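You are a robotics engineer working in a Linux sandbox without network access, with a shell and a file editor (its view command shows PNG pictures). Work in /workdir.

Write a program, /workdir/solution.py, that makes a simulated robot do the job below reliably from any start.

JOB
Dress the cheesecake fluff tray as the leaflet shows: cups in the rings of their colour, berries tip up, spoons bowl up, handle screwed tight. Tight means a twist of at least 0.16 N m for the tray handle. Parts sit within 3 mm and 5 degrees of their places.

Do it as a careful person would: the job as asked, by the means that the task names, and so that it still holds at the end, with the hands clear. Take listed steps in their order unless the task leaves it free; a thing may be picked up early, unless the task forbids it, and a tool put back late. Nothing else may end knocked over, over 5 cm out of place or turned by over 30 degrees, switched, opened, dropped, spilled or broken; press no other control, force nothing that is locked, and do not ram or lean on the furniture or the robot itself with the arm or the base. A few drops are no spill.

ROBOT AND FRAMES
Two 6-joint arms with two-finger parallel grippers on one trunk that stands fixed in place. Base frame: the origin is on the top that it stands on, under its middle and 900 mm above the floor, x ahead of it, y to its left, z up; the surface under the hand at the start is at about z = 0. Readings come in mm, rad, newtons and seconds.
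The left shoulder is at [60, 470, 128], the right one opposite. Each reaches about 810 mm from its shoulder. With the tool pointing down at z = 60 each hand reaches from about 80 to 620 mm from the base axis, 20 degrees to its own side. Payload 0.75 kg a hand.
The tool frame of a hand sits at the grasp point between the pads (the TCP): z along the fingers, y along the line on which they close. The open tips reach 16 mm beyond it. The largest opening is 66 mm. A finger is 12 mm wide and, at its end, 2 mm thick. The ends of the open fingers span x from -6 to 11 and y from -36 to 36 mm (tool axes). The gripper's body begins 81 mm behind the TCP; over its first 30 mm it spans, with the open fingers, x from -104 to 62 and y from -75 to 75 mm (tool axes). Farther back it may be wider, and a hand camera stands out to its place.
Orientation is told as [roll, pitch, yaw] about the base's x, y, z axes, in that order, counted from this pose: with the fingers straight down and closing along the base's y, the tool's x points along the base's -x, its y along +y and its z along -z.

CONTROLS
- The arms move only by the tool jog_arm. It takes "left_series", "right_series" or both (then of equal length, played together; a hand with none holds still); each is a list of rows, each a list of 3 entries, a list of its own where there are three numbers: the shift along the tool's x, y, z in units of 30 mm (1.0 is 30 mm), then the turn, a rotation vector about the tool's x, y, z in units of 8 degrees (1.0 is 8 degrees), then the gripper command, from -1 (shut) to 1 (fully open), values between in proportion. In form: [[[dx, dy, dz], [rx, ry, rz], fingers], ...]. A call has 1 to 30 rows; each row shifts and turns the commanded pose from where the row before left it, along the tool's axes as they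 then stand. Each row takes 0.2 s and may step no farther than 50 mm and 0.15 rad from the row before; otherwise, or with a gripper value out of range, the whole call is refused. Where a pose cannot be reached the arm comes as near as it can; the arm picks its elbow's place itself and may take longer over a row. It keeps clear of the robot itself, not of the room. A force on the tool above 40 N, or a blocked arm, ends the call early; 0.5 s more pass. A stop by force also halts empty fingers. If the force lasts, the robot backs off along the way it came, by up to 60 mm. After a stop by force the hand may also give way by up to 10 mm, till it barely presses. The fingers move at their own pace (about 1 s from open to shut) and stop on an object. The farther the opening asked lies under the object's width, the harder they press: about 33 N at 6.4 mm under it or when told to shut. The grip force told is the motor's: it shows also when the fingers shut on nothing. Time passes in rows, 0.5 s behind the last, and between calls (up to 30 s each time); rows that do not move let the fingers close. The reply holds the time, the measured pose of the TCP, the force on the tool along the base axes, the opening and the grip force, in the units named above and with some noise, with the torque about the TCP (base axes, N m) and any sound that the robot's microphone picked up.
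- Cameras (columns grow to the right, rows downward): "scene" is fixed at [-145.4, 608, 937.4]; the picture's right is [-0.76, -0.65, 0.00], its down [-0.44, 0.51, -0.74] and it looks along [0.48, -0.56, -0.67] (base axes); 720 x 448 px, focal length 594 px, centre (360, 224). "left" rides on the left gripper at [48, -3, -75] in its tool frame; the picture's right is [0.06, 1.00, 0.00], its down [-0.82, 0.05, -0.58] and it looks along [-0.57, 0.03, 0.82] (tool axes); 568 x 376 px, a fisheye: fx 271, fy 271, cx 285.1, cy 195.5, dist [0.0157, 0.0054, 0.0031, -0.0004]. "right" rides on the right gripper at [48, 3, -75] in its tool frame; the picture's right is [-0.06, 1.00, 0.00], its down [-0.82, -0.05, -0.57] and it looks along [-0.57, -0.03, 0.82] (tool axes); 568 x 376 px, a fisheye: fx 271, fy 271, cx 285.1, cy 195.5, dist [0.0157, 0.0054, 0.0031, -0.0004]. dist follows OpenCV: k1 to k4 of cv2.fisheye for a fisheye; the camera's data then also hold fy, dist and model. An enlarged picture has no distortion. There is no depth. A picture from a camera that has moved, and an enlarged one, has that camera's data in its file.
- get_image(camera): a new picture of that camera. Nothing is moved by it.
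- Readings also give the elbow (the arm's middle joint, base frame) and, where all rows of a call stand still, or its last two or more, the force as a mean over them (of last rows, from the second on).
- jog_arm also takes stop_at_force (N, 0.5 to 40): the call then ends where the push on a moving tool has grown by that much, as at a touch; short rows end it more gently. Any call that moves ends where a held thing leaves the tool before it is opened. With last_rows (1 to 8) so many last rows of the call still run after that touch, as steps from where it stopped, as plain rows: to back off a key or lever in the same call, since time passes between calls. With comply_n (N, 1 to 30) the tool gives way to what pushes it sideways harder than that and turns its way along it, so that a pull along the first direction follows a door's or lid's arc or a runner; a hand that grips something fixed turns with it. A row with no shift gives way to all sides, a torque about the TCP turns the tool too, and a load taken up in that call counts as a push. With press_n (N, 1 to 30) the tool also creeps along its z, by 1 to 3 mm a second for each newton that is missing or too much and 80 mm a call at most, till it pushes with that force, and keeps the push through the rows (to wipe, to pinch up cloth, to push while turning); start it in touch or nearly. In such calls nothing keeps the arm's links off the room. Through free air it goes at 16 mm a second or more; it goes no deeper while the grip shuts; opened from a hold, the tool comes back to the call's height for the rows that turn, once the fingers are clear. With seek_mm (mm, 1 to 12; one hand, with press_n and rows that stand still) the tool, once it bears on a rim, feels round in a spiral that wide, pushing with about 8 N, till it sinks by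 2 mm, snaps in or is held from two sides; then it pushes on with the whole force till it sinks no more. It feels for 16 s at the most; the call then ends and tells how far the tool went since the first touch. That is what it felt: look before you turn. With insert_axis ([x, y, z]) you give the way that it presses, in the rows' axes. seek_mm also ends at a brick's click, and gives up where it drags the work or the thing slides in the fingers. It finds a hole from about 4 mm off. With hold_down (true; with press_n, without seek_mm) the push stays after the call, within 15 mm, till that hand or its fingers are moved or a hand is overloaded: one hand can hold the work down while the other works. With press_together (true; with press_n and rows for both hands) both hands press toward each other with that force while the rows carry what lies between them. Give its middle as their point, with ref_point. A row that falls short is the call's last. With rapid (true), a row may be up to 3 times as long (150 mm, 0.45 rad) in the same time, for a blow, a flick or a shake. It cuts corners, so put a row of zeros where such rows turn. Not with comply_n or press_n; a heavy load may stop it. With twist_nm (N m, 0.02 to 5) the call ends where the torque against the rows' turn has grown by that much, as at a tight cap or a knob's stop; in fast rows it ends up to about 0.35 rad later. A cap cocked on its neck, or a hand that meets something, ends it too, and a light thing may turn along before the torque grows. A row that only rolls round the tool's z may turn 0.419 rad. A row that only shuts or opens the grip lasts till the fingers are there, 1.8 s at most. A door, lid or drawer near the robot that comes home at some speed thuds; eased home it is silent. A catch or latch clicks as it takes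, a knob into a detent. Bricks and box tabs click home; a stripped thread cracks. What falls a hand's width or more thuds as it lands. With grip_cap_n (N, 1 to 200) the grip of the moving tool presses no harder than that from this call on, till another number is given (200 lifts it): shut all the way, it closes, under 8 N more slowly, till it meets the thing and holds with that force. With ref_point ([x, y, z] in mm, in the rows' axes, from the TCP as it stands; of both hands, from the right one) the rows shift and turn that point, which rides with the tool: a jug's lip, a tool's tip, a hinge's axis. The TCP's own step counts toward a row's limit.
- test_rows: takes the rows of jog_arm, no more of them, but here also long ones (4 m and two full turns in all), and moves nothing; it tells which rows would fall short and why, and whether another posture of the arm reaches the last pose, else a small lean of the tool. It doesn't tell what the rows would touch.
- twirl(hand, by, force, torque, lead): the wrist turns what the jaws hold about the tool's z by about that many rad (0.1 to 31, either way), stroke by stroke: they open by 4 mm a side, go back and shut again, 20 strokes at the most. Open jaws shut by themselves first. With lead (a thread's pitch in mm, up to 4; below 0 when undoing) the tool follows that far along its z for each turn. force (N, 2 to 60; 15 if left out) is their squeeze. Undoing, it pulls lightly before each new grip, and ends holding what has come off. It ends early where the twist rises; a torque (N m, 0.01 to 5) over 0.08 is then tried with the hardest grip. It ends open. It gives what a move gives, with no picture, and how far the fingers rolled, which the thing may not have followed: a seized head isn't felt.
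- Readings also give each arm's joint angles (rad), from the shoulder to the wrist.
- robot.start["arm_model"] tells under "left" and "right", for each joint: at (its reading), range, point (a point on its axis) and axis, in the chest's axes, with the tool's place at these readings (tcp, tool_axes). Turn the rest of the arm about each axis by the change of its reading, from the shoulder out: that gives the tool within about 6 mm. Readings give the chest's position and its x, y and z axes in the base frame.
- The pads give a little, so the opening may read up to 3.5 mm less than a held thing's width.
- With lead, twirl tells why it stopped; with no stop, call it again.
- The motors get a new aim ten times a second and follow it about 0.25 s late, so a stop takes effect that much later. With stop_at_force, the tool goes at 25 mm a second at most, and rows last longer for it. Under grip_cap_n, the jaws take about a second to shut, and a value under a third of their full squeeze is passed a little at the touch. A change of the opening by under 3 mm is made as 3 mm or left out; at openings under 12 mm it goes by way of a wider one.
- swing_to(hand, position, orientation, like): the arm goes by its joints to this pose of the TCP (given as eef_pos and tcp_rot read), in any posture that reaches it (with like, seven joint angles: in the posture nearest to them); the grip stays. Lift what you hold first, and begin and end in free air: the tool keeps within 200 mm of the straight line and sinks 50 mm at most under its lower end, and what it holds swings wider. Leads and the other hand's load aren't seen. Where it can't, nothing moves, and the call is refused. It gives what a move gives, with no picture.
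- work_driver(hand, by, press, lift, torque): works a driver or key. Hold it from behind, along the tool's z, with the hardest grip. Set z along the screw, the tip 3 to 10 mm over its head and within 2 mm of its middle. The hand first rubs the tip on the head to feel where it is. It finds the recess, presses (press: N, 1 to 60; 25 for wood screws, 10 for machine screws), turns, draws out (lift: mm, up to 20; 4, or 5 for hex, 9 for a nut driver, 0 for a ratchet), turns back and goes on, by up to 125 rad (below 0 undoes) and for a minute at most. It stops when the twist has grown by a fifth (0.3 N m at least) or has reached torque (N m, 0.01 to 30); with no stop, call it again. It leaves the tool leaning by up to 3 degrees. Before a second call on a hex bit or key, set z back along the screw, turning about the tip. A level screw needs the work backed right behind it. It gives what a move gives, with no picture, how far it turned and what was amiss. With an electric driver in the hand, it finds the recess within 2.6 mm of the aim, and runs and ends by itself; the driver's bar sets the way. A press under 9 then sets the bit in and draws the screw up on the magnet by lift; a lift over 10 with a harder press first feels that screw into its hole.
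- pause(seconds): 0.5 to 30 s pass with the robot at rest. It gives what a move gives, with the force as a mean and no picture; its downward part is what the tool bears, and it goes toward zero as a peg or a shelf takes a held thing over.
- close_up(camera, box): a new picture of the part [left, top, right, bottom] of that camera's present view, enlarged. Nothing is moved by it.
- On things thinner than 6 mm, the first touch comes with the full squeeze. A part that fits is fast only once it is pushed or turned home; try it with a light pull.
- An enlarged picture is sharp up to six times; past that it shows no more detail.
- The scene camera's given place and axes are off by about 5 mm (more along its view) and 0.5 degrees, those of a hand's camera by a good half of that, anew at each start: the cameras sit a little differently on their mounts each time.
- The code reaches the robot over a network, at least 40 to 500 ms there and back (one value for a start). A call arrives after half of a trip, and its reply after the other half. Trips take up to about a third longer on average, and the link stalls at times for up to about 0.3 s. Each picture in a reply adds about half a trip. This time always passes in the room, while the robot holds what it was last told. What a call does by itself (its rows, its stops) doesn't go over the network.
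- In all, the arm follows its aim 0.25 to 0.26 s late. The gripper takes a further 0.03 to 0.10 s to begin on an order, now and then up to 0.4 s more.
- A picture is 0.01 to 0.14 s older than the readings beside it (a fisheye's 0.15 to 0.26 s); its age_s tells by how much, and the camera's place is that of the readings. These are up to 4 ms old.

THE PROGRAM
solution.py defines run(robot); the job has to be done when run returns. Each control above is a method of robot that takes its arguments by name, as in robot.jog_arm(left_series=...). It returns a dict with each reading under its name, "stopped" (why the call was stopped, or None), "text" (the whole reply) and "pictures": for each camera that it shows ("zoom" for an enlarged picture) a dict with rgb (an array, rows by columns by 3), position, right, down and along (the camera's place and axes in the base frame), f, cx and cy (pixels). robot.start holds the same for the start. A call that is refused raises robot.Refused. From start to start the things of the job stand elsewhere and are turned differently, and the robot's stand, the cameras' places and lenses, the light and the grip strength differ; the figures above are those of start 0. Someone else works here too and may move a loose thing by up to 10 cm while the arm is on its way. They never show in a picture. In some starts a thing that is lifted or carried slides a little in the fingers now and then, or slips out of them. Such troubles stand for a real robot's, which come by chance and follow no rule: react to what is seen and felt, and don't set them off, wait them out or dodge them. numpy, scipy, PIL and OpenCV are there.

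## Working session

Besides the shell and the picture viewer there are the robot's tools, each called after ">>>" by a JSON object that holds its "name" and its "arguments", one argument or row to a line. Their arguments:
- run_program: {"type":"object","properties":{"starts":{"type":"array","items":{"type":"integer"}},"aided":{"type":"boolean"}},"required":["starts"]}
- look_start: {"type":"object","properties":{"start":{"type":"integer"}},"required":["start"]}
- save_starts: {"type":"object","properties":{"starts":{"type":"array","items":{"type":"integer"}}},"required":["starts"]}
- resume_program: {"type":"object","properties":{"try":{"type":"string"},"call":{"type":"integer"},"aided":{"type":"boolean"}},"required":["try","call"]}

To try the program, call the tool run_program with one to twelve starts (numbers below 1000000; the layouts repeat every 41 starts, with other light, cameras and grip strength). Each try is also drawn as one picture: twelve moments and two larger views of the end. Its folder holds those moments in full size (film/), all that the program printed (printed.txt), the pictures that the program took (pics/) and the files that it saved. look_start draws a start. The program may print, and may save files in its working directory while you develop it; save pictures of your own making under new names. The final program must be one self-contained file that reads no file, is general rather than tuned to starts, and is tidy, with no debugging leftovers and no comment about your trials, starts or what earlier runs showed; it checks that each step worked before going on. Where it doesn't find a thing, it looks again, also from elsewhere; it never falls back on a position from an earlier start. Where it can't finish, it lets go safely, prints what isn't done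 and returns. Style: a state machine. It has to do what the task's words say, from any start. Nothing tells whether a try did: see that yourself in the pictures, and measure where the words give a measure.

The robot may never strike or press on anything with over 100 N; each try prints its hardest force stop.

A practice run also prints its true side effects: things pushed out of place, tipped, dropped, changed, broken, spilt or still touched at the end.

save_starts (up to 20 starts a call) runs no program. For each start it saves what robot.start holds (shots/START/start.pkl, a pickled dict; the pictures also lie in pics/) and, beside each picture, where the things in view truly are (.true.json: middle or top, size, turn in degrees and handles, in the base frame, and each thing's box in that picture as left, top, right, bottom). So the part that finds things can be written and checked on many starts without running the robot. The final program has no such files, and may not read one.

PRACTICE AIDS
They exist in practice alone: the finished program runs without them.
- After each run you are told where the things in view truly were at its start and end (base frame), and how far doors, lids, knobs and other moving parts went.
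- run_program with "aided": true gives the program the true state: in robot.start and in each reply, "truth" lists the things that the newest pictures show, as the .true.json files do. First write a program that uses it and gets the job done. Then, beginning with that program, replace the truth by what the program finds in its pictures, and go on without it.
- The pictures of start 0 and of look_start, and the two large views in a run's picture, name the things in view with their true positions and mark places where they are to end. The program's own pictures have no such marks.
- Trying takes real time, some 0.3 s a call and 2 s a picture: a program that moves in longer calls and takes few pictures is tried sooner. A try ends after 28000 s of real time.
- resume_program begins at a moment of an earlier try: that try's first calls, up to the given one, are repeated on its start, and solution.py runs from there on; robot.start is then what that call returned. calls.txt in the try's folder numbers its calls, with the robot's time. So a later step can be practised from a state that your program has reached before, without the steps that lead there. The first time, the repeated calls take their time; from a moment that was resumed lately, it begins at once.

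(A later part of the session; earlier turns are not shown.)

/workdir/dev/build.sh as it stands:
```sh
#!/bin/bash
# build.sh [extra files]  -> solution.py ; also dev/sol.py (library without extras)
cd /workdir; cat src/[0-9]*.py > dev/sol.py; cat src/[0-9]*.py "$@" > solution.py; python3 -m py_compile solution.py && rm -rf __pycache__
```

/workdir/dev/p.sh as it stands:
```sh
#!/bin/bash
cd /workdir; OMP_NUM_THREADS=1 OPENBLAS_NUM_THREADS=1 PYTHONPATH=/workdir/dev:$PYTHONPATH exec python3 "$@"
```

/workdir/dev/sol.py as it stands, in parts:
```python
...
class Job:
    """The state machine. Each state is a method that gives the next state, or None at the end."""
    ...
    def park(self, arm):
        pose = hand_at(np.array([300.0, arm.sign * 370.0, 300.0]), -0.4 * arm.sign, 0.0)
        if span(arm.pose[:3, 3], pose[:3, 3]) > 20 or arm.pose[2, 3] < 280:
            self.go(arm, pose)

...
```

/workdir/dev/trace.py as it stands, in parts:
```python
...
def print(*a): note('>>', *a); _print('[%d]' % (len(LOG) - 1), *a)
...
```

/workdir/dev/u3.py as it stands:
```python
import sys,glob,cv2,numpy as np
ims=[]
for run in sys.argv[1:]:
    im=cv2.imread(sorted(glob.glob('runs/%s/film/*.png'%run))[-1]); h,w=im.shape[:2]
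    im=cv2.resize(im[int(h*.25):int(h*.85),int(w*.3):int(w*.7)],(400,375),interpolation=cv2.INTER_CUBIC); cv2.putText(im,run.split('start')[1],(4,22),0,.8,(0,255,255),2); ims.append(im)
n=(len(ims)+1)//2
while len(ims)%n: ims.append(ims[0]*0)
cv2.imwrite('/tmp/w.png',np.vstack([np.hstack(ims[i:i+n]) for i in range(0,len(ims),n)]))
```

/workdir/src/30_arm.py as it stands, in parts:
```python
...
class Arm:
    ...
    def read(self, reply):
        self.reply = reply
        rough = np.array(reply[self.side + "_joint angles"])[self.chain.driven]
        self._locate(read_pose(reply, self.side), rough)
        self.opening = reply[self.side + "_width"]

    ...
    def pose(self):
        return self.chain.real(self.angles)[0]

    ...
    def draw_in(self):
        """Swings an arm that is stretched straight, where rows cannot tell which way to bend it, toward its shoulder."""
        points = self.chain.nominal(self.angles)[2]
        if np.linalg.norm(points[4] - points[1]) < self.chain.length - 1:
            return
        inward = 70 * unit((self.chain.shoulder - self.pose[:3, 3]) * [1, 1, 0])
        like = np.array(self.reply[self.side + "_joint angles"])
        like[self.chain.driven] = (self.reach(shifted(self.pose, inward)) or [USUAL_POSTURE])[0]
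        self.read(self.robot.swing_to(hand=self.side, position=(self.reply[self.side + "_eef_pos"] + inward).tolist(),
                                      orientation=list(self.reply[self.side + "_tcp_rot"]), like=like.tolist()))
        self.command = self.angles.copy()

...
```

View /tmp/v.png

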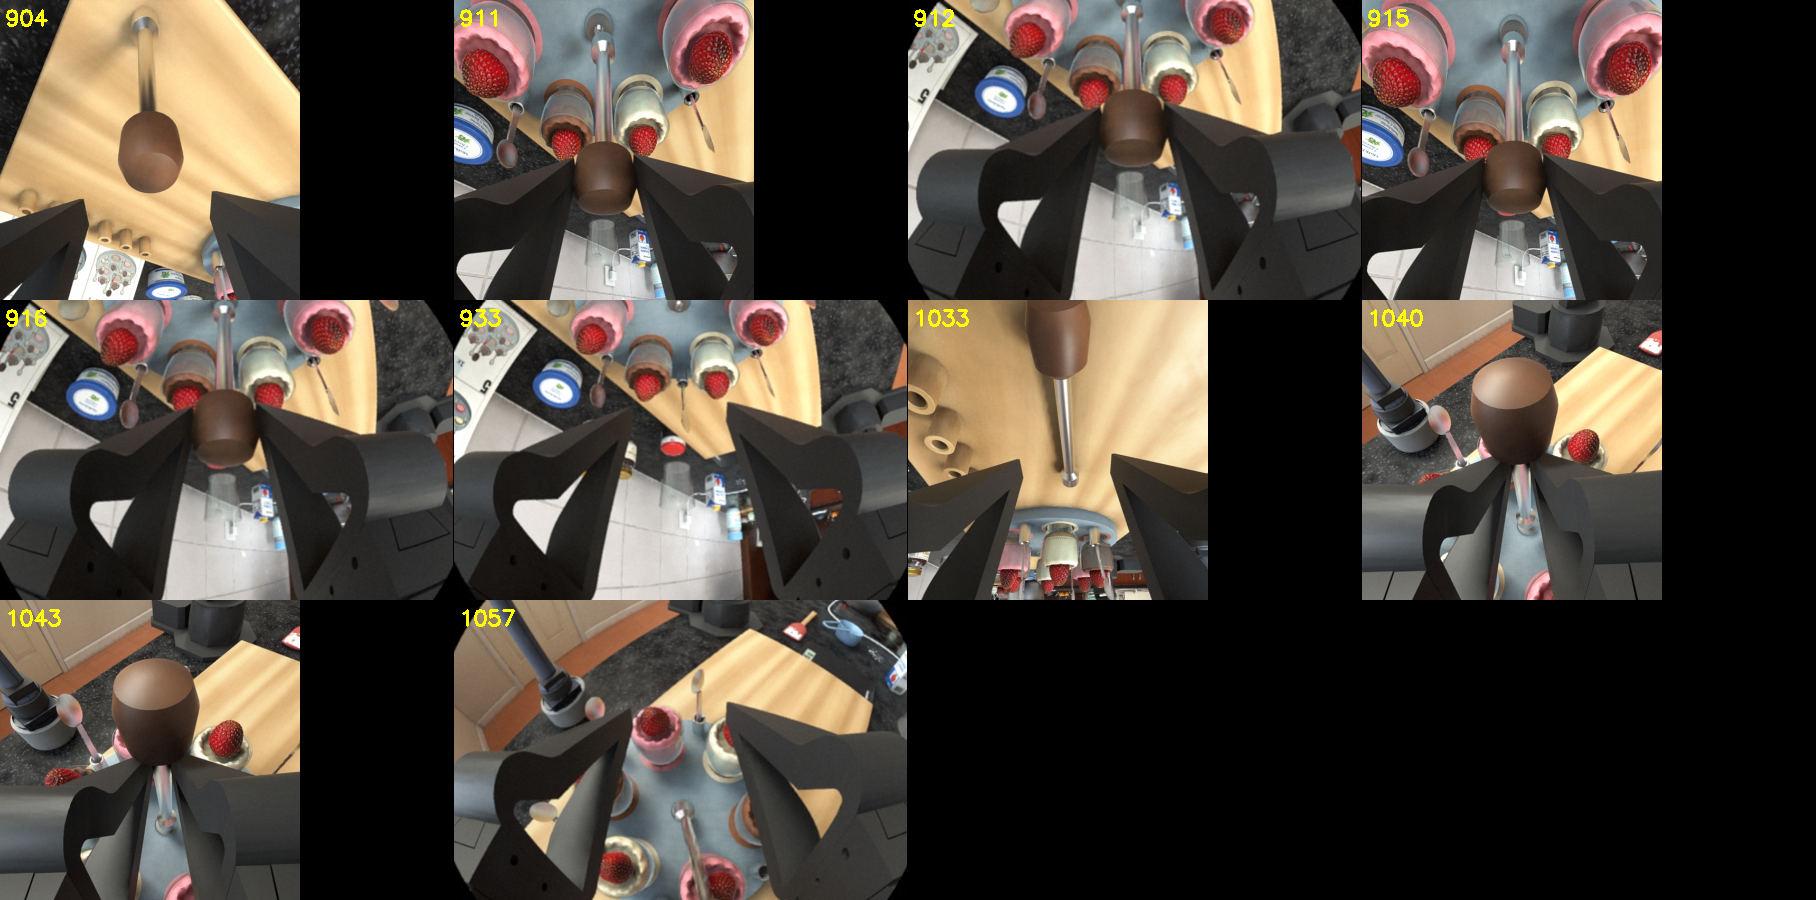

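```bash
cd /workdir; sed -i 's/"""Swings an arm that is stretched straight, where rows cannot tell which way to bend it, toward its shoulder."""/"""Swings a straight arm toward its shoulder: rows could bend its elbow the wrong way."""/' src/30_arm.py
cat > dev/x_short.py <<'E'


def run(robot):
    import time
    open("/workdir/dev/p.sh").read() if False else None
    print("clock", time.strftime("%H:%M:%S", time.gmtime()))
    job = Job(robot)
    for arm in job.arms:
        arm.draw_in()
        print(arm.side, arm.angles.round(2), arm.reply["stopped"])
    for arm in job.arms:
        job.park(arm)
        print(arm.side, arm.angles.round(2), arm.pose[:3, 3].round())
    print("clock", time.strftime("%H:%M:%S", time.gmtime()))
    raise RuntimeError("short check only")
E
sed -i '/if False else None/d' dev/x_short.py
bash dev/build.sh dev/x_short.py; grep -n "^class Handle" -A75 src/60_parts.py; grep -n "HANDLE\b\|SOCKET" src/45_shapes.py src/40_tray.py | head
```

```text
150:class Handle(Part):
151-    name, count, shape, sure = "handle", 1, HANDLE, 0.45
152-    pinch, knob, waist, tilts = 124.0, 122.0, 98.0, (26, 30, 22, 34, 40)
153-    openings, widths = (44.0, 38.0), (7, 33)
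154-    hover, lift, over, low, descent, depth = (15, 50), 30, 24, 13, [3], -1.0
155-    stands_alone, standing_tilts, fallen_slides, tolerance = False, (-66, 0), (0, 27, -30, -60), 4.0
156-    slide = (1.0, 0.6, 4.0), (0.008, 0.012, 0.0)
157-    play = (0.5, 0.5, 4.0), (0.03, 0.03, 0.0)
158-
159-
160-class Seat:
161-    """A place on the tray for one part, as the point where its foot goes in the tray's frame."""
162-
163-    def __init__(self, kind, place, flavour=None, rests_on=None):
164-        self.kind, self.place, self.flavour, self.rests_on = kind, place, flavour, rests_on
165-        self.part, self.done = None, False
166-        self.blocked = 0            # how often the part would not go in
167-        self.bias = np.zeros(3)     # how far to aim off, going by how its part came to rest before
168-        self.offset = None          # how far off its part stands, if a slight shift will put that right
169-        self.examined = False       # whether its part was seen from close by to stand
170-        self.put = None             # where the arm took the part to be as it let go, tray frame, and its grasp
171-
172-    def __str__(self):
173-        return " ".join(filter(None, [self.flavour, self.kind.name]))
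174-
175-    def take(self, part):
176-        self.part, part.seat = part, self
177-
178-    def mark(self, offset, tolerance, exact=True):
179-        """Notes how far off its part stands; exact tells that shifting it back by that much would put it right."""
180-        self.done = np.linalg.norm(offset) < tolerance
181-        self.offset = offset if exact and self.put and self.part.stands_alone and not self.done else None
182-        if not self.done:
183-            print("The %s sits %.1f mm off." % (self, np.linalg.norm(offset)))
184-
185-    def vacate(self):
186-        self.part.seat = None
187-        self.part = self.offset = self.put = None
188-        self.done = self.examined = False
189-
190-
191-def posts(shape, pose):
192-    """Upright posts (x, y, radius, top) that hold a shape, each for one length of it."""
193-    points = shape.corners(pose)
194-    pieces = 4 if shape is BERRY else 1 + int(shape.height * np.sin(lean(pose)) / max(12, shape.radius))
195-    found = []
196-    for piece in np.array_split(points[np.argsort(points @ pose[:3, 2])], pieces):
197-        centre = (piece.min(0) + piece.max(0))[:2] / 2
198-        found.append([*centre, np.linalg.norm(piece[:, :2] - centre, axis=1).max(), piece[:, 2].max()])
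199-    return found
200-
201-
202-def distinct(found, kind):
203-    """Of entries (score, pose, ...) for a kind of part, the best at each place, the best first."""
204-    best = []
205-    for entry in sorted(found, key=lambda entry: -entry[0]):
206-        if all(span(entry[1][:3, 3], other[1][:3, 3]) > 1.7 * kind.shape.radius for other in best):
207-            best.append(entry)
208-    return best
209-
210-
211-class Table:
212-    """What is known of the board, the tray, its seats, the parts and the stands they came in."""
213-
214-    WELL = 9.0          # depth of a ring's well
215-    THREAD = 9.0        # height over the deck at which the handle rests before it is screwed down
216-    BOSS = 3.0          # and after
217-    LEAN = 0.04         # a spoon stands firmest with an edge against its sleeve
218-
219-    def __init__(self, tray, views):
220-        self.tray, self.parts, self.stands = tray, [], []
221-        self.board, self.board_size = find_board(views, tray)
222-        rings = flavours([tint(views, apply(tray, well + 26 * around(24))) for well in WELLS])
223-        cups = [Seat(Cup, well - UP * self.WELL, flavour) for well, flavour in zip(WELLS, rings)]
224-        self.seats = (cups + [Seat(Spoon, sleeve + UP * 0.5) for sleeve in SLEEVES]
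225-                      + [Seat(Berry, cup.place + UP * DISH, rests_on=cup) for cup in cups]
src/45_shapes.py:77:HANDLE = Shape([(9, 0), (9, 12), (5, 19), (5, 111), (10, 112), (14, 118), (15, 132), (12, 142)],
```

>>> {"name": "run_program", "arguments": {
  "starts": [6083,228],
  "aided": true
}}

```text
start 6083: the program crashed; ended at 8 s after 3 calls; force stops 0; side effects: none; picture: runs/041_start6083/film.png
truly, at the start (base frame, mm): round serving tray middle [325.0, -10.0, 87.0], turned -90.0 degrees; vanilla fluff cup middle [430.0, 310.0, 98.0], turned -90.0 degrees; strawberry fluff cup middle [335.0, 205.0, 98.0], turned -90.0 degrees; cocoa fluff cup middle [240.0, 310.0, 98.0], turned -90.0 degrees; vanilla fluff cup middle [240.0, 205.0, 98.0], turned -90.0 degrees; strawberry fluff cup middle [335.0, 310.0, 98.0], turned -90.0 degrees; cocoa fluff cup middle [430.0, 205.0, 98.0], turned -90.0 degrees; tasting spoon middle [435.0, -194.0, 116.0], turned -90.0 degrees; tasting spoon middle [435.0, -228.0, 116.0], turned -90.0 degrees; tasting spoon middle [435.0, -262.0, 116.0], turned -90.0 degrees; tasting spoon middle [435.0, -296.0, 116.0], turned -90.0 degrees; tasting spoon middle [435.0, -330.0, 116.0], turned -90.0 degrees; tasting spoon middle [435.0, -364.0, 116.0], turned -90.0 degrees; garnish berry middle [345.0, -211.0, 81.0], turned -90.0 degrees; garnish berry middle [345.0, -272.0, 81.0], turned -20.0 degrees; garnish berry middle [345.0, -334.0, 81.0], turned 50.0 degrees
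truly, at the end (base frame, mm): round serving tray middle [325.0, -10.0, 87.0], turned -90.0 degrees; vanilla fluff cup middle [430.0, 310.0, 98.0], turned -90.0 degrees; strawberry fluff cup middle [335.0, 205.0, 98.0], turned -90.0 degrees; cocoa fluff cup middle [240.0, 310.0, 98.0], turned -90.0 degrees; vanilla fluff cup middle [240.0, 205.0, 98.0], turned -90.0 degrees; strawberry fluff cup middle [335.0, 310.0, 98.0], turned -90.0 degrees; cocoa fluff cup middle [430.0, 205.0, 98.0], turned -90.0 degrees; tasting spoon middle [435.0, -194.0, 116.0], turned -90.0 degrees; tasting spoon middle [435.0, -228.0, 116.0], turned -90.0 degrees; tasting spoon middle [435.0, -262.0, 116.0], turned -90.0 degrees; tasting spoon middle [435.0, -296.0, 116.0], turned -90.0 degrees; tasting spoon middle [435.0, -330.0, 116.0], turned -90.0 degrees; tasting spoon middle [435.0, -364.0, 116.0], turned -90.0 degrees; garnish berry middle [345.0, -211.0, 81.0], turned -90.0 degrees; garnish berry middle [345.0, -272.0, 81.0], turned -20.0 degrees; garnish berry middle [345.0, -334.0, 81.0], turned 50.0 degrees
clock 21:38:50
right [ 0.66 -0.09  1.5  -0.    1.74  0.65] None
left [1.09 0.33 1.06 0.   1.84 1.08] None
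right [ 0.39 -0.3   1.58  0.01  1.84 -0.01] [ 300. -371.  317.]
left [ 0.35 -0.32  1.59  0.03  1.84 -0.04] [298. 376. 321.]
clock 21:38:56
Traceback (most recent call last):
  File "solution.py", line 2759, in run
    raise RuntimeError("short check only")
RuntimeError: short check only

start 228: the program crashed; ended at 7 s after 3 calls; force stops 0; side effects: none; picture: runs/041_start228/film.png
truly, at the start (base frame, mm): round serving tray middle [325.0, -10.0, 87.0], turned -90.0 degrees; vanilla fluff cup middle [430.0, 310.0, 98.0], turned -90.0 degrees; strawberry fluff cup middle [335.0, 205.0, 98.0], turned -90.0 degrees; cocoa fluff cup middle [240.0, 310.0, 98.0], turned -90.0 degrees; vanilla fluff cup middle [240.0, 205.0, 98.0], turned -90.0 degrees; strawberry fluff cup middle [335.0, 310.0, 98.0], turned -90.0 degrees; cocoa fluff cup middle [430.0, 205.0, 98.0], turned -90.0 degrees; tasting spoon middle [435.0, -194.0, 116.0], turned -90.0 degrees; tasting spoon middle [435.0, -228.0, 116.0], turned -90.0 degrees; tasting spoon middle [435.0, -262.0, 116.0], turned -90.0 degrees; tasting spoon middle [435.0, -296.0, 116.0], turned -90.0 degrees; tasting spoon middle [435.0, -330.0, 116.0], turned -90.0 degrees; tasting spoon middle [435.0, -364.0, 116.0], turned -90.0 degrees; garnish berry middle [345.0, -211.0, 81.0], turned -90.0 degrees; garnish berry middle [345.0, -272.0, 81.0], turned -20.0 degrees; garnish berry middle [345.0, -334.0, 81.0], turned 50.0 degrees
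truly, at the end (base frame, mm): round serving tray middle [325.0, -10.0, 87.0], turned -90.0 degrees; vanilla fluff cup middle [430.0, 310.0, 98.0], turned -90.0 degrees; strawberry fluff cup middle [335.0, 205.0, 98.0], turned -90.0 degrees; cocoa fluff cup middle [240.0, 310.0, 98.0], turned -90.0 degrees; vanilla fluff cup middle [240.0, 205.0, 98.0], turned -90.0 degrees; strawberry fluff cup middle [335.0, 310.0, 98.0], turned -90.0 degrees; cocoa fluff cup middle [430.0, 205.0, 98.0], turned -90.0 degrees; tasting spoon middle [435.0, -194.0, 116.0], turned -90.0 degrees; tasting spoon middle [435.0, -228.0, 116.0], turned -90.0 degrees; tasting spoon middle [435.0, -262.0, 116.0], turned -90.0 degrees; tasting spoon middle [435.0, -296.0, 116.0], turned -90.0 degrees; tasting spoon middle [435.0, -330.0, 116.0], turned -90.0 degrees; tasting spoon middle [435.0, -364.0, 116.0], turned -90.0 degrees; garnish berry middle [345.0, -211.0, 81.0], turned -90.0 degrees; garnish berry middle [345.0, -272.0, 81.0], turned -20.0 degrees; garnish berry middle [345.0, -334.0, 81.0], turned 50.0 degrees
clock 21:38:51
right [ 0.55 -0.04  1.45 -0.    1.75  0.55] None
left [ 1.09  0.3   1.06 -0.    1.84  1.09] None
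right [ 0.39 -0.29  1.58  0.    1.84 -0.01] [ 303. -371.  317.]
left [ 0.35 -0.31  1.58  0.03  1.84 -0.04] [299. 376. 322.]
clock 21:38:58
Traceback (most recent call last):
  File "solution.py", line 2759, in run
    raise RuntimeError("short check only")
RuntimeError: short check only
```

```bash
cd /workdir; bash dev/build.sh; cp solution.py dev/solution_final.py; bash dev/p.sh dev/lint.py
cat > dev/x_timed.py <<'E'


def run(robot):
    import time

    class CutOff(BaseException):
        pass

    class Timed:
        def __getattr__(self, name):
            if "12-25 22:31" <= time.strftime("%m-%d %H:%M", time.gmtime()) < "12-25 22:41":
                raise CutOff("practice time is over")
            return getattr(robot, name)

    Job(Timed()).run()
E
bash dev/build.sh dev/x_timed.py; tail -22 solution.py
```

```text
undefined set()
unused [] []
attrs? set()
long []
        seats = self.table.seats if self.table else []
        undone = [str(seat) for seat in seats if not seat.done] + ["tightening the handle"] * (not self.tight)
        print("Not done: %s." % ", ".join(undone if seats else ["anything"]) if undone else "The tray is dressed.")


def run(robot):
    Job(robot).run()


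def run(robot):
    import time

    class CutOff(BaseException):
        pass

    class Timed:
        def __getattr__(self, name):
            if "12-25 22:31" <= time.strftime("%m-%d %H:%M", time.gmtime()) < "12-25 22:41":
                raise CutOff("practice time is over")
            return getattr(robot, name)

    Job(Timed()).run()
```

>>> {"name": "run_program", "arguments": {
  "starts": [10007,11020,12033,13046,14059,15072,16085]
}}

```text
start 10007: the program ran to its end; ended at 1611 s after 857 calls; force stops 0; side effects: none; picture: runs/042_start10007/film.png
truly, at the start (base frame, mm): round serving tray middle [325.0, -10.0, 87.0], turned -90.0 degrees; vanilla fluff cup middle [430.0, 310.0, 98.0], turned -90.0 degrees; strawberry fluff cup middle [335.0, 205.0, 98.0], turned -90.0 degrees; cocoa fluff cup middle [240.0, 310.0, 98.0], turned -90.0 degrees; vanilla fluff cup middle [240.0, 205.0, 98.0], turned -90.0 degrees; strawberry fluff cup middle [335.0, 310.0, 98.0], turned -90.0 degrees; cocoa fluff cup middle [430.0, 205.0, 98.0], turned -90.0 degrees; tasting spoon middle [435.0, -194.0, 116.0], turned -90.0 degrees; tasting spoon middle [435.0, -228.0, 116.0], turned -90.0 degrees; tasting spoon middle [435.0, -262.0, 116.0], turned -90.0 degrees; tasting spoon middle [435.0, -296.0, 116.0], turned -90.0 degrees; tasting spoon middle [435.0, -330.0, 116.0], turned -90.0 degrees; tasting spoon middle [435.0, -364.0, 116.0], turned -90.0 degrees; garnish berry middle [345.0, -211.0, 81.0], turned -90.0 degrees; garnish berry middle [345.0, -272.0, 81.0], turned -20.0 degrees; garnish berry middle [345.0, -334.0, 81.0], turned 50.0 degrees
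truly, at the end (base frame, mm): round serving tray middle [325.0, -10.0, 87.0], turned -90.0 degrees; vanilla fluff cup middle [325.0, 70.0, 107.0], turned -141.0 degrees; strawberry fluff cup middle [256.0, 30.0, 107.0], turned -121.0 degrees; cocoa fluff cup middle [254.0, -51.0, 107.0], turned -110.0 degrees; vanilla fluff cup middle [325.0, -91.0, 107.0], turned -90.0 degrees; strawberry fluff cup middle [394.0, -50.0, 107.0], turned -130.0 degrees; cocoa fluff cup middle [394.0, 28.0, 107.0], turned -100.0 degrees; tasting spoon middle [273.0, -101.0, 134.0], turned -92.0 degrees; tasting spoon middle [376.0, -98.0, 134.0], turned -91.0 degrees; tasting spoon middle [221.0, -8.0, 134.0], turned -91.0 degrees; tasting spoon middle [430.0, -9.0, 134.0], turned -90.0 degrees; tasting spoon middle [273.0, 82.0, 134.0], turned -91.0 degrees; tasting spoon middle [377.0, 82.0, 134.0], turned -90.0 degrees; garnish berry middle [326.0, -89.0, 150.0], turned -121.0 degrees; garnish berry middle [254.0, -51.0, 150.0], turned 60.0 degrees; garnish berry middle [255.0, 30.0, 150.0], turned 70.0 degrees
The berry sits 1.9 mm off.
The berry sits 2.7 mm off.
The tray is dressed.

start 11020: the program ran to its end; ended at 1617 s after 1023 calls; force stops 0; side effects: none; picture: runs/042_start11020/film.png
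truly, at the start (base frame, mm): round serving tray middle [325.0, 40.0, 87.0], turned -90.0 degrees; vanilla fluff cup middle [430.0, 360.0, 98.0], turned -90.0 degrees; strawberry fluff cup middle [335.0, 255.0, 98.0], turned -90.0 degrees; cocoa fluff cup middle [240.0, 360.0, 98.0], turned -90.0 degrees; vanilla fluff cup middle [240.0, 255.0, 98.0], turned -90.0 degrees; strawberry fluff cup middle [335.0, 360.0, 98.0], turned -90.0 degrees; cocoa fluff cup middle [430.0, 255.0, 98.0], turned -90.0 degrees; tasting spoon middle [435.0, -144.0, 116.0], turned -90.0 degrees; tasting spoon middle [435.0, -178.0, 116.0], turned -90.0 degrees; tasting spoon middle [435.0, -212.0, 116.0], turned -90.0 degrees; tasting spoon middle [435.0, -246.0, 116.0], turned -90.0 degrees; tasting spoon middle [435.0, -280.0, 116.0], turned -90.0 degrees; tasting spoon middle [435.0, -314.0, 116.0], turned -90.0 degrees; garnish berry middle [345.0, -161.0, 81.0], turned -90.0 degrees; garnish berry middle [346.0, -222.0, 81.0], turned -20.0 degrees; garnish berry middle [345.0, -284.0, 81.0], turned 50.0 degrees
truly, at the end (base frame, mm): round serving tray middle [325.0, 43.0, 87.0], turned -91.0 degrees; vanilla fluff cup middle [326.0, 122.0, 107.0], turned -138.0 degrees; strawberry fluff cup middle [256.0, 83.0, 107.0], turned -100.0 degrees; cocoa fluff cup middle [394.0, 82.0, 107.0], turned -111.0 degrees; vanilla fluff cup middle [323.0, -38.0, 107.0], turned -93.0 degrees; strawberry fluff cup middle [393.0, 3.0, 107.0], turned -117.0 degrees; cocoa fluff cup middle [254.0, 3.0, 107.0], turned -131.0 degrees; tasting spoon middle [272.0, -45.0, 134.0], turned -92.0 degrees; tasting spoon middle [376.0, -48.0, 134.0], turned -92.0 degrees; tasting spoon middle [221.0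, 46.0, 134.0], turned -91.0 degrees; tasting spoon middle [429.0, 44.0, 134.0], turned -92.0 degrees; tasting spoon middle [274.0, 136.0, 134.0], turned -92.0 degrees; tasting spoon middle [378.0, 135.0, 134.0], turned -91.0 degrees; garnish berry middle [323.0, -38.0, 150.0], turned -133.0 degrees; garnish berry middle [392.0, 4.0, 150.0], turned -2.0 degrees; garnish berry middle [256.0, 83.0, 150.0], turned 69.0 degrees
The cup is not where it should be.
In carry: the left arm was stopped in row 11 (left hand): the held thing left the tool; the commanded pose is now the measured one.
The spoon sits 5.0 mm off.
The berry sits 2.4 mm off.
The berry sits 2.5 mm off.
The berry sits 1.5 mm off.
The berry sits 2.6 mm off.
The spoon sits 2.3 mm off.
The berry sits 1.7 mm off.
The tray is dressed.

start 12033: the program ran to its end; ended at 1513 s after 952 calls; force stops 0; side effects: none; picture: runs/042_start12033/film.png
truly, at the start (base frame, mm): round serving tray middle [325.0, -10.0, 87.0], turned -90.0 degrees; vanilla fluff cup middle [430.0, 310.0, 98.0], turned -90.0 degrees; strawberry fluff cup middle [335.0, 205.0, 98.0], turned -90.0 degrees; cocoa fluff cup middle [240.0, 310.0, 98.0], turned -90.0 degrees; vanilla fluff cup middle [240.0, 205.0, 98.0], turned -90.0 degrees; strawberry fluff cup middle [335.0, 310.0, 98.0], turned -90.0 degrees; cocoa fluff cup middle [430.0, 205.0, 98.0], turned -90.0 degrees; tasting spoon middle [435.0, -194.0, 116.0], turned -90.0 degrees; tasting spoon middle [435.0, -228.0, 116.0], turned -90.0 degrees; tasting spoon middle [435.0, -262.0, 116.0], turned -90.0 degrees; tasting spoon middle [435.0, -296.0, 116.0], turned -90.0 degrees; tasting spoon middle [435.0, -330.0, 116.0], turned -90.0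 degrees; tasting spoon middle [435.0, -364.0, 116.0], turned -90.0 degrees; garnish berry middle [345.0, -211.0, 81.0], turned -90.0 degrees; garnish berry middle [345.0, -272.0, 81.0], turned -20.0 degrees; garnish berry middle [345.0, -334.0, 81.0], turned 50.0 degrees
truly, at the end (base frame, mm): round serving tray middle [322.0, -12.0, 87.0], turned -91.0 degrees; vanilla fluff cup middle [323.0, 67.0, 107.0], turned -141.0 degrees; strawberry fluff cup middle [253.0, 29.0, 107.0], turned -121.0 degrees; cocoa fluff cup middle [252.0, -51.0, 107.0], turned -110.0 degrees; vanilla fluff cup middle [321.0, -93.0, 107.0], turned -92.0 degrees; strawberry fluff cup middle [392.0, -53.0, 107.0], turned -129.0 degrees; cocoa fluff cup middle [392.0, 27.0, 107.0], turned -100.0 degrees; tasting spoon middle [269.0, -99.0, 134.0], turned -91.0 degrees; tasting spoon middle [374.0, -102.0, 134.0], turned -90.0 degrees; tasting spoon middle [218.0, -9.0, 134.0], turned -88.0 degrees; tasting spoon middle [426.0, -15.0, 134.0], turned -91.0 degrees; tasting spoon middle [271.0, 80.0, 134.0], turned -90.0 degrees; tasting spoon middle [375.0, 80.0, 134.0], turned -90.0 degrees; garnish berry middle [321.0, -94.0, 150.0], turned -122.0 degrees; garnish berry middle [251.0, -50.0, 150.0], turned 50.0 degrees; garnish berry middle [252.0, 29.0, 150.0], turned 68.0 degrees
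The spoon sits 5.8 mm off.
The spoon sits 4.9 mm off.
The berry sits 2.8 mm off.
The berry sits 3.4 mm off.
The tray is dressed.

start 13046: the program crashed; ended at 1640 s after 995 calls; force stops 0; side effects: none; picture: runs/042_start13046/film.png
truly, at the start (base frame, mm): round serving tray middle [325.0, -10.0, 87.0], turned -90.0 degrees; vanilla fluff cup middle [430.0, 310.0, 98.0], turned -90.0 degrees; strawberry fluff cup middle [335.0, 205.0, 98.0], turned -90.0 degrees; cocoa fluff cup middle [240.0, 310.0, 98.0], turned -90.0 degrees; vanilla fluff cup middle [240.0, 205.0, 98.0], turned -90.0 degrees; strawberry fluff cup middle [335.0, 310.0, 98.0], turned -90.0 degrees; cocoa fluff cup middle [430.0, 205.0, 98.0], turned -90.0 degrees; tasting spoon middle [435.0, -194.0, 116.0], turned -90.0 degrees; tasting spoon middle [435.0, -228.0, 116.0], turned -90.0 degrees; tasting spoon middle [435.0, -262.0, 116.0], turned -90.0 degrees; tasting spoon middle [435.0, -296.0, 116.0], turned -90.0 degrees; tasting spoon middle [435.0, -330.0, 116.0], turned -90.0 degrees; tasting spoon middle [435.0, -364.0, 116.0], turned -90.0 degrees; garnish berry middle [345.0, -211.0, 81.0], turned -90.0 degrees; garnish berry middle [345.0, -272.0, 81.0], turned -20.0 degrees; garnish berry middle [345.0, -334.0, 81.0], turned 50.0 degrees
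truly, at the end (base frame, mm): round serving tray middle [325.0, -9.0, 87.0], turned -90.0 degrees; vanilla fluff cup middle [326.0, 71.0, 107.0], turned -140.0 degrees; strawberry fluff cup middle [256.0, 30.0, 107.0], turned -121.0 degrees; cocoa fluff cup middle [255.0, -49.0, 107.0], turned -121.0 degrees; vanilla fluff cup middle [326.0, -89.0, 107.0], turned -100.0 degrees; strawberry fluff cup middle [395.0, -48.0, 107.0], turned -130.0 degrees; cocoa fluff cup middle [394.0, 32.0, 107.0], turned -109.0 degrees; tasting spoon middle [273.0, -97.0, 134.0], turned -88.0 degrees; tasting spoon middle [221.0, -7.0, 134.0], turned -89.0 degrees; tasting spoon middle [376.0, -99.0, 134.0], turned -87.0 degrees; tasting spoon middle [273.0, 83.0, 134.0], turned -90.0 degrees; tasting spoon middle [429.0, -7.0, 134.0], turned -87.0 degrees; tasting spoon middle [377.0, 83.0, 134.0], turned -90.0 degrees; garnish berry middle [257.0, -49.0, 150.0], turned -30.0 degrees; garnish berry middle [326.0, -89.0, 150.0], turned -40.0 degrees; garnish berry middle [394.0, -48.0, 150.0], turned 93.0 degrees
The spoon sits 3.1 mm off.
The berry sits 2.7 mm off.
The berry sits 2.3 mm off.
The berry sits 2.5 mm off.
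Traceback (most recent call last):
  File "solution.py", line 2760, in run
    Job(Timed()).run()
    ~~~~~~~~~~~~~~~~^^
  File "solution.py", line 1901, in run
    state = state()
  File "solution.py", line 2543, in swing_back
    moved = self.sight_knob(cone.ends[1]) - cone.ends[1]
            ~~~~~~~~~~~~~~~^^^^^^^^^^^^^^
  File "solution.py", line 2534, in sight_knob
    fit = Fit(part.arm.look(), [(HANDLE, frame(knob - UP * part.knob))], frame(knob),
              ~~~~~~~~~~~~~^^
  File "solution.py", line 486, in look
    return self._view(lambda: self.robot.get_image(camera=self.side)["pictures"][self.side])
           ~~~~~~~~~~^^^^^^^^^^^^^^^^^^^^^^^^^^^^^^^^^^^^^^^^^^^^^^^^^^^^^^^^^^^^^^^^^^^^^^^
  File "solution.py", line 471, in _view
    pictures = [take()]
                ~~~~^^
  File "solution.py", line 486, in <lambda>
    return self._view(lambda: self.robot.get_image(camera=self.side)["pictures"][self.side])
                              ^^^^^^^^^^^^^^^^^^^^
  File "solution.py", line 2757, in __getattr__
    raise CutOff("practice time is over")
<run_path>.run.<locals>.CutOff: practice time is over

start 14059: the program ran to its end; ended at 1608 s after 1039 calls; force stops 0; side effects: none; picture: runs/042_start14059/film.png
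truly, at the start (base frame, mm): round serving tray middle [325.0, -10.0, 87.0], turned -90.0 degrees; vanilla fluff cup middle [430.0, 310.0, 98.0], turned -90.0 degrees; strawberry fluff cup middle [335.0, 205.0, 98.0], turned -90.0 degrees; cocoa fluff cup middle [240.0, 310.0, 98.0], turned -90.0 degrees; vanilla fluff cup middle [240.0, 205.0, 98.0], turned -90.0 degrees; strawberry fluff cup middle [335.0, 310.0, 98.0], turned -90.0 degrees; cocoa fluff cup middle [430.0, 205.0, 98.0], turned -90.0 degrees; tasting spoon middle [435.0, -194.0, 116.0], turned -90.0 degrees; tasting spoon middle [435.0, -228.0, 116.0], turned -90.0 degrees; tasting spoon middle [435.0, -262.0, 116.0], turned -90.0 degrees; tasting spoon middle [435.0, -296.0, 116.0], turned -90.0 degrees; tasting spoon middle [435.0, -330.0, 116.0], turned -90.0 degrees; tasting spoon middle [435.0, -364.0, 116.0], turned -90.0 degrees; garnish berry middle [345.0, -210.0, 81.0], turned -90.0 degrees; garnish berry middle [346.0, -272.0, 81.0], turned -20.0 degrees; garnish berry middle [345.0, -333.0, 81.0], turned 50.0 degrees
truly, at the end (base frame, mm): round serving tray middle [324.0, -11.0, 87.0], turned -91.0 degrees; vanilla fluff cup middle [325.0, 68.0, 107.0], turned -141.0 degrees; strawberry fluff cup middle [255.0, 29.0, 107.0], turned -121.0 degrees; cocoa fluff cup middle [255.0, -51.0, 107.0], turned -111.0 degrees; vanilla fluff cup middle [324.0, -91.0, 107.0], turned -101.0 degrees; strawberry fluff cup middle [393.0, -51.0, 107.0], turned -130.0 degrees; cocoa fluff cup middle [394.0, 28.0, 107.0], turned -101.0 degrees; tasting spoon middle [271.0, -99.0, 134.0], turned -89.0 degrees; tasting spoon middle [375.0, -100.0, 134.0], turned -91.0 degrees; tasting spoon middle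 [220.0, -9.0, 134.0], turned -90.0 degrees; tasting spoon middle [427.0, -11.0, 134.0], turned -90.0 degrees; tasting spoon middle [273.0, 81.0, 134.0], turned -91.0 degrees; tasting spoon middle [377.0, 80.0, 134.0], turned -90.0 degrees; garnish berry middle [324.0, -90.0, 150.0], turned -111.0 degrees; garnish berry middle [255.0, -50.0, 150.0], turned 50.0 degrees; garnish berry middle [254.0, 29.0, 150.0], turned 71.0 degrees
The berry sits 2.4 mm off.
The berry sits 4.6 mm off.
The berry sits 2.1 mm off.
The berry sits 2.6 mm off.
The berry sits 3.1 mm off.
The berry sits 2.0 mm off.
The tray is dressed.

start 15072: the program crashed; ended at 1625 s after 982 calls; force stops 0; side effects: none; picture: runs/042_start15072/film.png
truly, at the start (base frame, mm): round serving tray middle [325.0, -10.0, 87.0], turned -90.0 degrees; vanilla fluff cup middle [430.0, 310.0, 98.0], turned -90.0 degrees; strawberry fluff cup middle [335.0, 205.0, 98.0], turned -90.0 degrees; cocoa fluff cup middle [240.0, 310.0, 98.0], turned -90.0 degrees; vanilla fluff cup middle [240.0, 205.0, 98.0], turned -90.0 degrees; strawberry fluff cup middle [335.0, 310.0, 98.0], turned -90.0 degrees; cocoa fluff cup middle [430.0, 205.0, 98.0], turned -90.0 degrees; tasting spoon middle [435.0, -194.0, 116.0], turned -90.0 degrees; tasting spoon middle [435.0, -228.0, 116.0], turned -90.0 degrees; tasting spoon middle [435.0, -262.0, 116.0], turned -90.0 degrees; tasting spoon middle [435.0, -296.0, 116.0], turned -90.0 degrees; tasting spoon middle [435.0, -330.0, 116.0], turned -90.0 degrees; tasting spoon middle [435.0, -364.0, 116.0], turned -90.0 degrees; garnish berry middle [345.0, -211.0, 81.0], turned -90.0 degrees; garnish berry middle [345.0, -272.0, 81.0], turned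 -20.0 degrees; garnish berry middle [345.0, -334.0, 81.0], turned 50.0 degrees
truly, at the end (base frame, mm): round serving tray middle [325.0, -10.0, 87.0], turned -90.0 degrees; vanilla fluff cup middle [325.0, 70.0, 107.0], turned -141.0 degrees; strawberry fluff cup middle [257.0, 30.0, 107.0], turned -120.0 degrees; cocoa fluff cup middle [256.0, -49.0, 107.0], turned -110.0 degrees; vanilla fluff cup middle [325.0, -91.0, 107.0], turned -100.0 degrees; strawberry fluff cup middle [394.0, -50.0, 107.0], turned -130.0 degrees; cocoa fluff cup middle [394.0, 29.0, 107.0], turned -100.0 degrees; tasting spoon middle [272.0, -98.0, 134.0], turned -91.0 degrees; tasting spoon middle [376.0, -98.0, 134.0], turned -90.0 degrees; tasting spoon middle [221.0, -8.0, 134.0], turned -92.0 degrees; tasting spoon middle [429.0, -8.0, 134.0], turned -91.0 degrees; tasting spoon middle [273.0, 82.0, 134.0], turned -91.0 degrees; tasting spoon middle [382.0, 80.0, 133.0], turned -90.0 degrees; garnish berry middle [325.0, -90.0, 150.0], turned -120.0 degrees; garnish berry middle [256.0, -49.0, 150.0], turned 40.0 degrees; garnish berry middle [256.0, 30.0, 150.0], turned 70.0 degrees
In lower: the spoon does not go into its seat.
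The berry sits 1.9 mm off.
The berry sits 3.5 mm off.
The berry sits 2.1 mm off.
The berry sits 1.9 mm off.
The spoon sits 5.0 mm off.
Traceback (most recent call last):
  File "solution.py", line 2760, in run
    Job(Timed()).run()
    ~~~~~~~~~~~~~~~~^^
  File "solution.py", line 1901, in run
    state = state()
  File "solution.py", line 2500, in view_berries
    if offset is None and any(self.face(arm, berry.middle + back * inward, 115, 0, 170)
                          ~~~^^^^^^^^^^^^^^^^^^^^^^^^^^^^^^^^^^^^^^^^^^^^^^^^^^^^^^^^^^
  File "solution.py", line 2500, in <genexpr>
    if offset is None and any(self.face(arm, berry.middle + back * inward, 115, 0, 170)
                              ~~~~~~~~~^^^^^^^^^^^^^^^^^^^^^^^^^^^^^^^^^^^^^^^^^^^^^^^^
  File "solution.py", line 1954, in face
    return any(self.try_go(arm, vantage(arm, point, azimuth, np.radians(slant + more), distance + farther))
  File "solution.py", line 1954, in <genexpr>
    return any(self.try_go(arm, vantage(arm, point, azimuth, np.radians(slant + more), distance + farther))
               ~~~~~~~~~~~^^^^^^^^^^^^^^^^^^^^^^^^^^^^^^^^^^^^^^^^^^^^^^^^^^^^^^^^^^^^^^^^^^^^^^^^^^^^^^^^^
  File "solution.py", line 1931, in try_go
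    arm.move(*poses)
    ~~~~~~~~^^^^^^^^
  File "solution.py", line 573, in move
    self._jog(rows[first:first + 30])
    ~~~~~~~~~^^^^^^^^^^^^^^^^^^^^^^^^
  File "solution.py", line 551, in _jog
    self.read(self.robot.jog_arm(**{self.side + "_series": rows}, **options))
              ^^^^^^^^^^^^^^^^^^
  File "solution.py", line 2757, in __getattr__
    raise CutOff("practice time is over")
<run_path>.run.<locals>.CutOff: practice time is over

start 16085: the program crashed; ended at 1513 s after 1283 calls; force stops 0; side effects: none; picture: runs/042_start16085/film.png
truly, at the start (base frame, mm): round serving tray middle [325.0, 40.0, 87.0], turned -90.0 degrees; vanilla fluff cup middle [430.0, 360.0, 98.0], turned -90.0 degrees; strawberry fluff cup middle [335.0, 255.0, 98.0], turned -90.0 degrees; cocoa fluff cup middle [240.0, 360.0, 98.0], turned -90.0 degrees; vanilla fluff cup middle [240.0, 255.0, 98.0], turned -90.0 degrees; strawberry fluff cup middle [335.0, 360.0, 98.0], turned -90.0 degrees; cocoa fluff cup middle [430.0, 255.0, 98.0], turned -90.0 degrees; tasting spoon middle [435.0, -144.0, 116.0], turned -90.0 degrees; tasting spoon middle [435.0, -178.0, 116.0], turned -90.0 degrees; tasting spoon middle [435.0, -212.0, 116.0], turned -90.0 degrees; tasting spoon middle [435.0, -246.0, 116.0], turned -90.0 degrees; tasting spoon middle [435.0, -280.0, 116.0], turned -90.0 degrees; tasting spoon middle [435.0, -314.0, 116.0], turned -90.0 degrees; garnish berry middle [345.0, -161.0, 81.0], turned -90.0 degrees; garnish berry middle [346.0, -222.0, 81.0], turned -20.0 degrees; garnish berry middle [345.0, -284.0, 81.0], turned 50.0 degrees
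truly, at the end (base frame, mm): round serving tray middle [326.0, 41.0, 87.0], turned -90.0 degrees; vanilla fluff cup middle [326.0, 120.0, 107.0], turned -120.0 degrees; strawberry fluff cup middle [256.0, 82.0, 107.0], turned -100.0 degrees; cocoa fluff cup middle [394.0, 81.0, 107.0], turned -100.0 degrees; vanilla fluff cup middle [326.0, -38.0, 107.0], turned -90.0 degrees; strawberry fluff cup middle [395.0, 0.0, 107.0], turned -125.0 degrees; cocoa fluff cup middle [257.0, 0.0, 107.0], turned -131.0 degrees; tasting spoon middle [274.0, -47.0, 134.0], turned -91.0 degrees; tasting spoon middle [378.0, -49.0, 134.0], turned -91.0 degrees; tasting spoon middle [222.0, 39.0, 134.0], turned -91.0 degrees; tasting spoon middle [431.0, 41.0, 134.0], turned -90.0 degrees; tasting spoon middle [274.0, 133.0, 134.0], turned -90.0 degrees; tasting spoon middle [378.0, 133.0, 134.0], turned -91.0 degrees; garnish berry middle [325.0, -39.0, 150.0], turned -130.0 degrees; garnish berry middle [394.0, -1.0, 150.0], turned -1.0 degrees; garnish berry middle [257.0, 82.0, 150.0], turned 70.0 degrees
The berry sits 3.7 mm off.
The berry sits 3.1 mm off.
The spoon sits 0.4 mm off.
The spoon sits 3.8 mm off.
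Traceback (most recent call last):
  File "solution.py", line 2760, in run
    Job(Timed()).run()
    ~~~~~~~~~~~~~~~~^^
  File "solution.py", line 1901, in run
    state = state()
  File "solution.py", line 2736, in finish
    self.park(arm)
    ~~~~~~~~~^^^^^
  File "solution.py", line 1941, in park
    self.go(arm, pose)
    ~~~~~~~^^^^^^^^^^^
  File "solution.py", line 1935, in go
    if not self.try_go(arm, goal):
           ~~~~~~~~~~~^^^^^^^^^^^
  File "solution.py", line 1931, in try_go
    arm.move(*poses)
    ~~~~~~~~^^^^^^^^
  File "solution.py", line 573, in move
    self._jog(rows[first:first + 30])
    ~~~~~~~~~^^^^^^^^^^^^^^^^^^^^^^^^
  File "solution.py", line 551, in _jog
    self.read(self.robot.jog_arm(**{self.side + "_series": rows}, **options))
              ^^^^^^^^^^^^^^^^^^
  File "solution.py", line 2757, in __getattr__
    raise CutOff("practice time is over")
<run_path>.run.<locals>.CutOff: practice time is over
```

```bash
cd /workdir; cp dev/solution_final.py solution.py; python3 -m py_compile solution.py; rm -rf __pycache__; tail -4 solution.py; python3 dev/u3.py $(cd runs; ls -d 042_start*)
```

```text
def run(robot):
    Job(robot).run()
```

View /tmp/w.png

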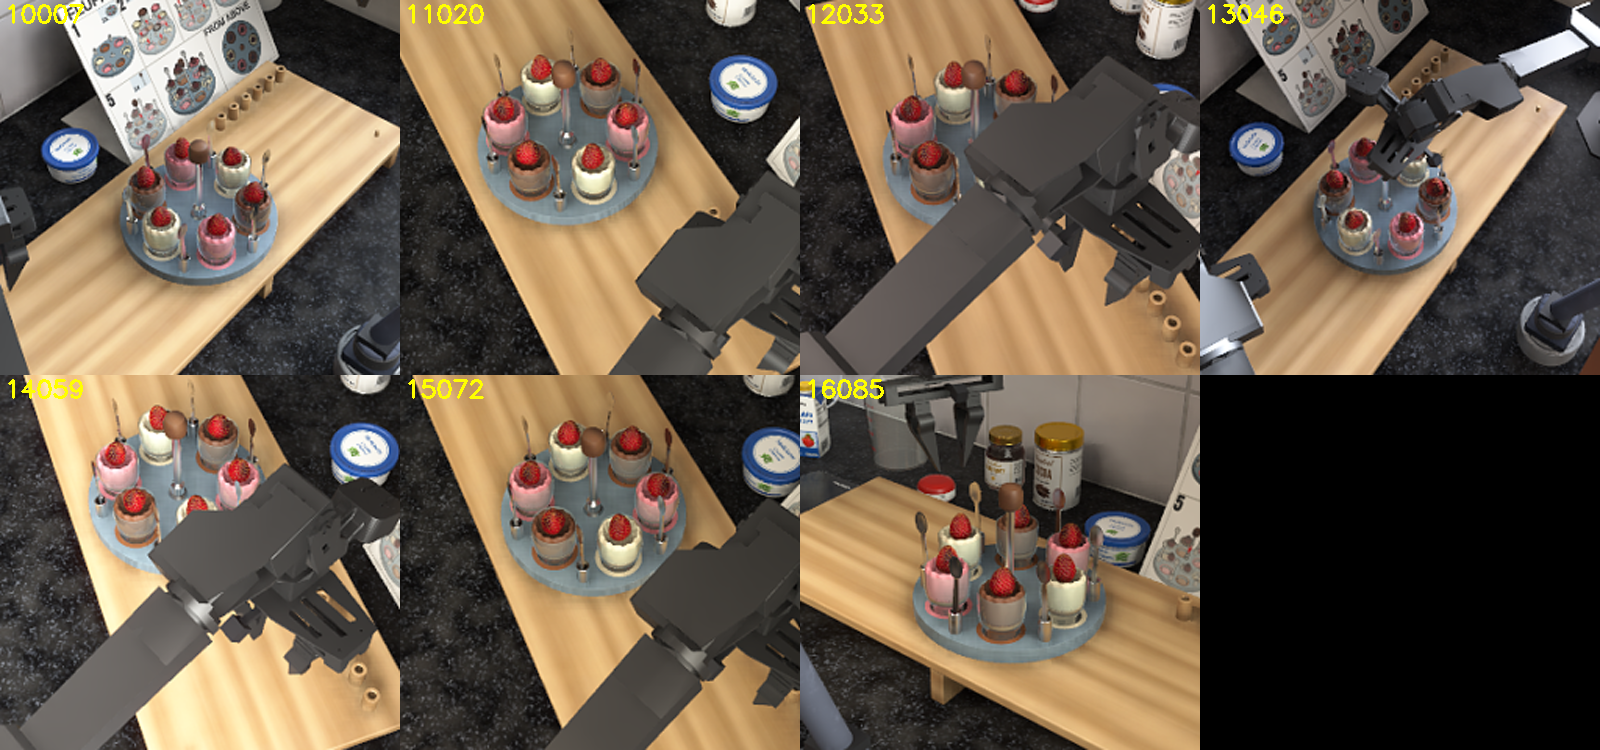

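```bash
cd /workdir; cmp solution.py dev/solution_final.py && grep -c "CutOff\|import time" solution.py
```

```text
0
```

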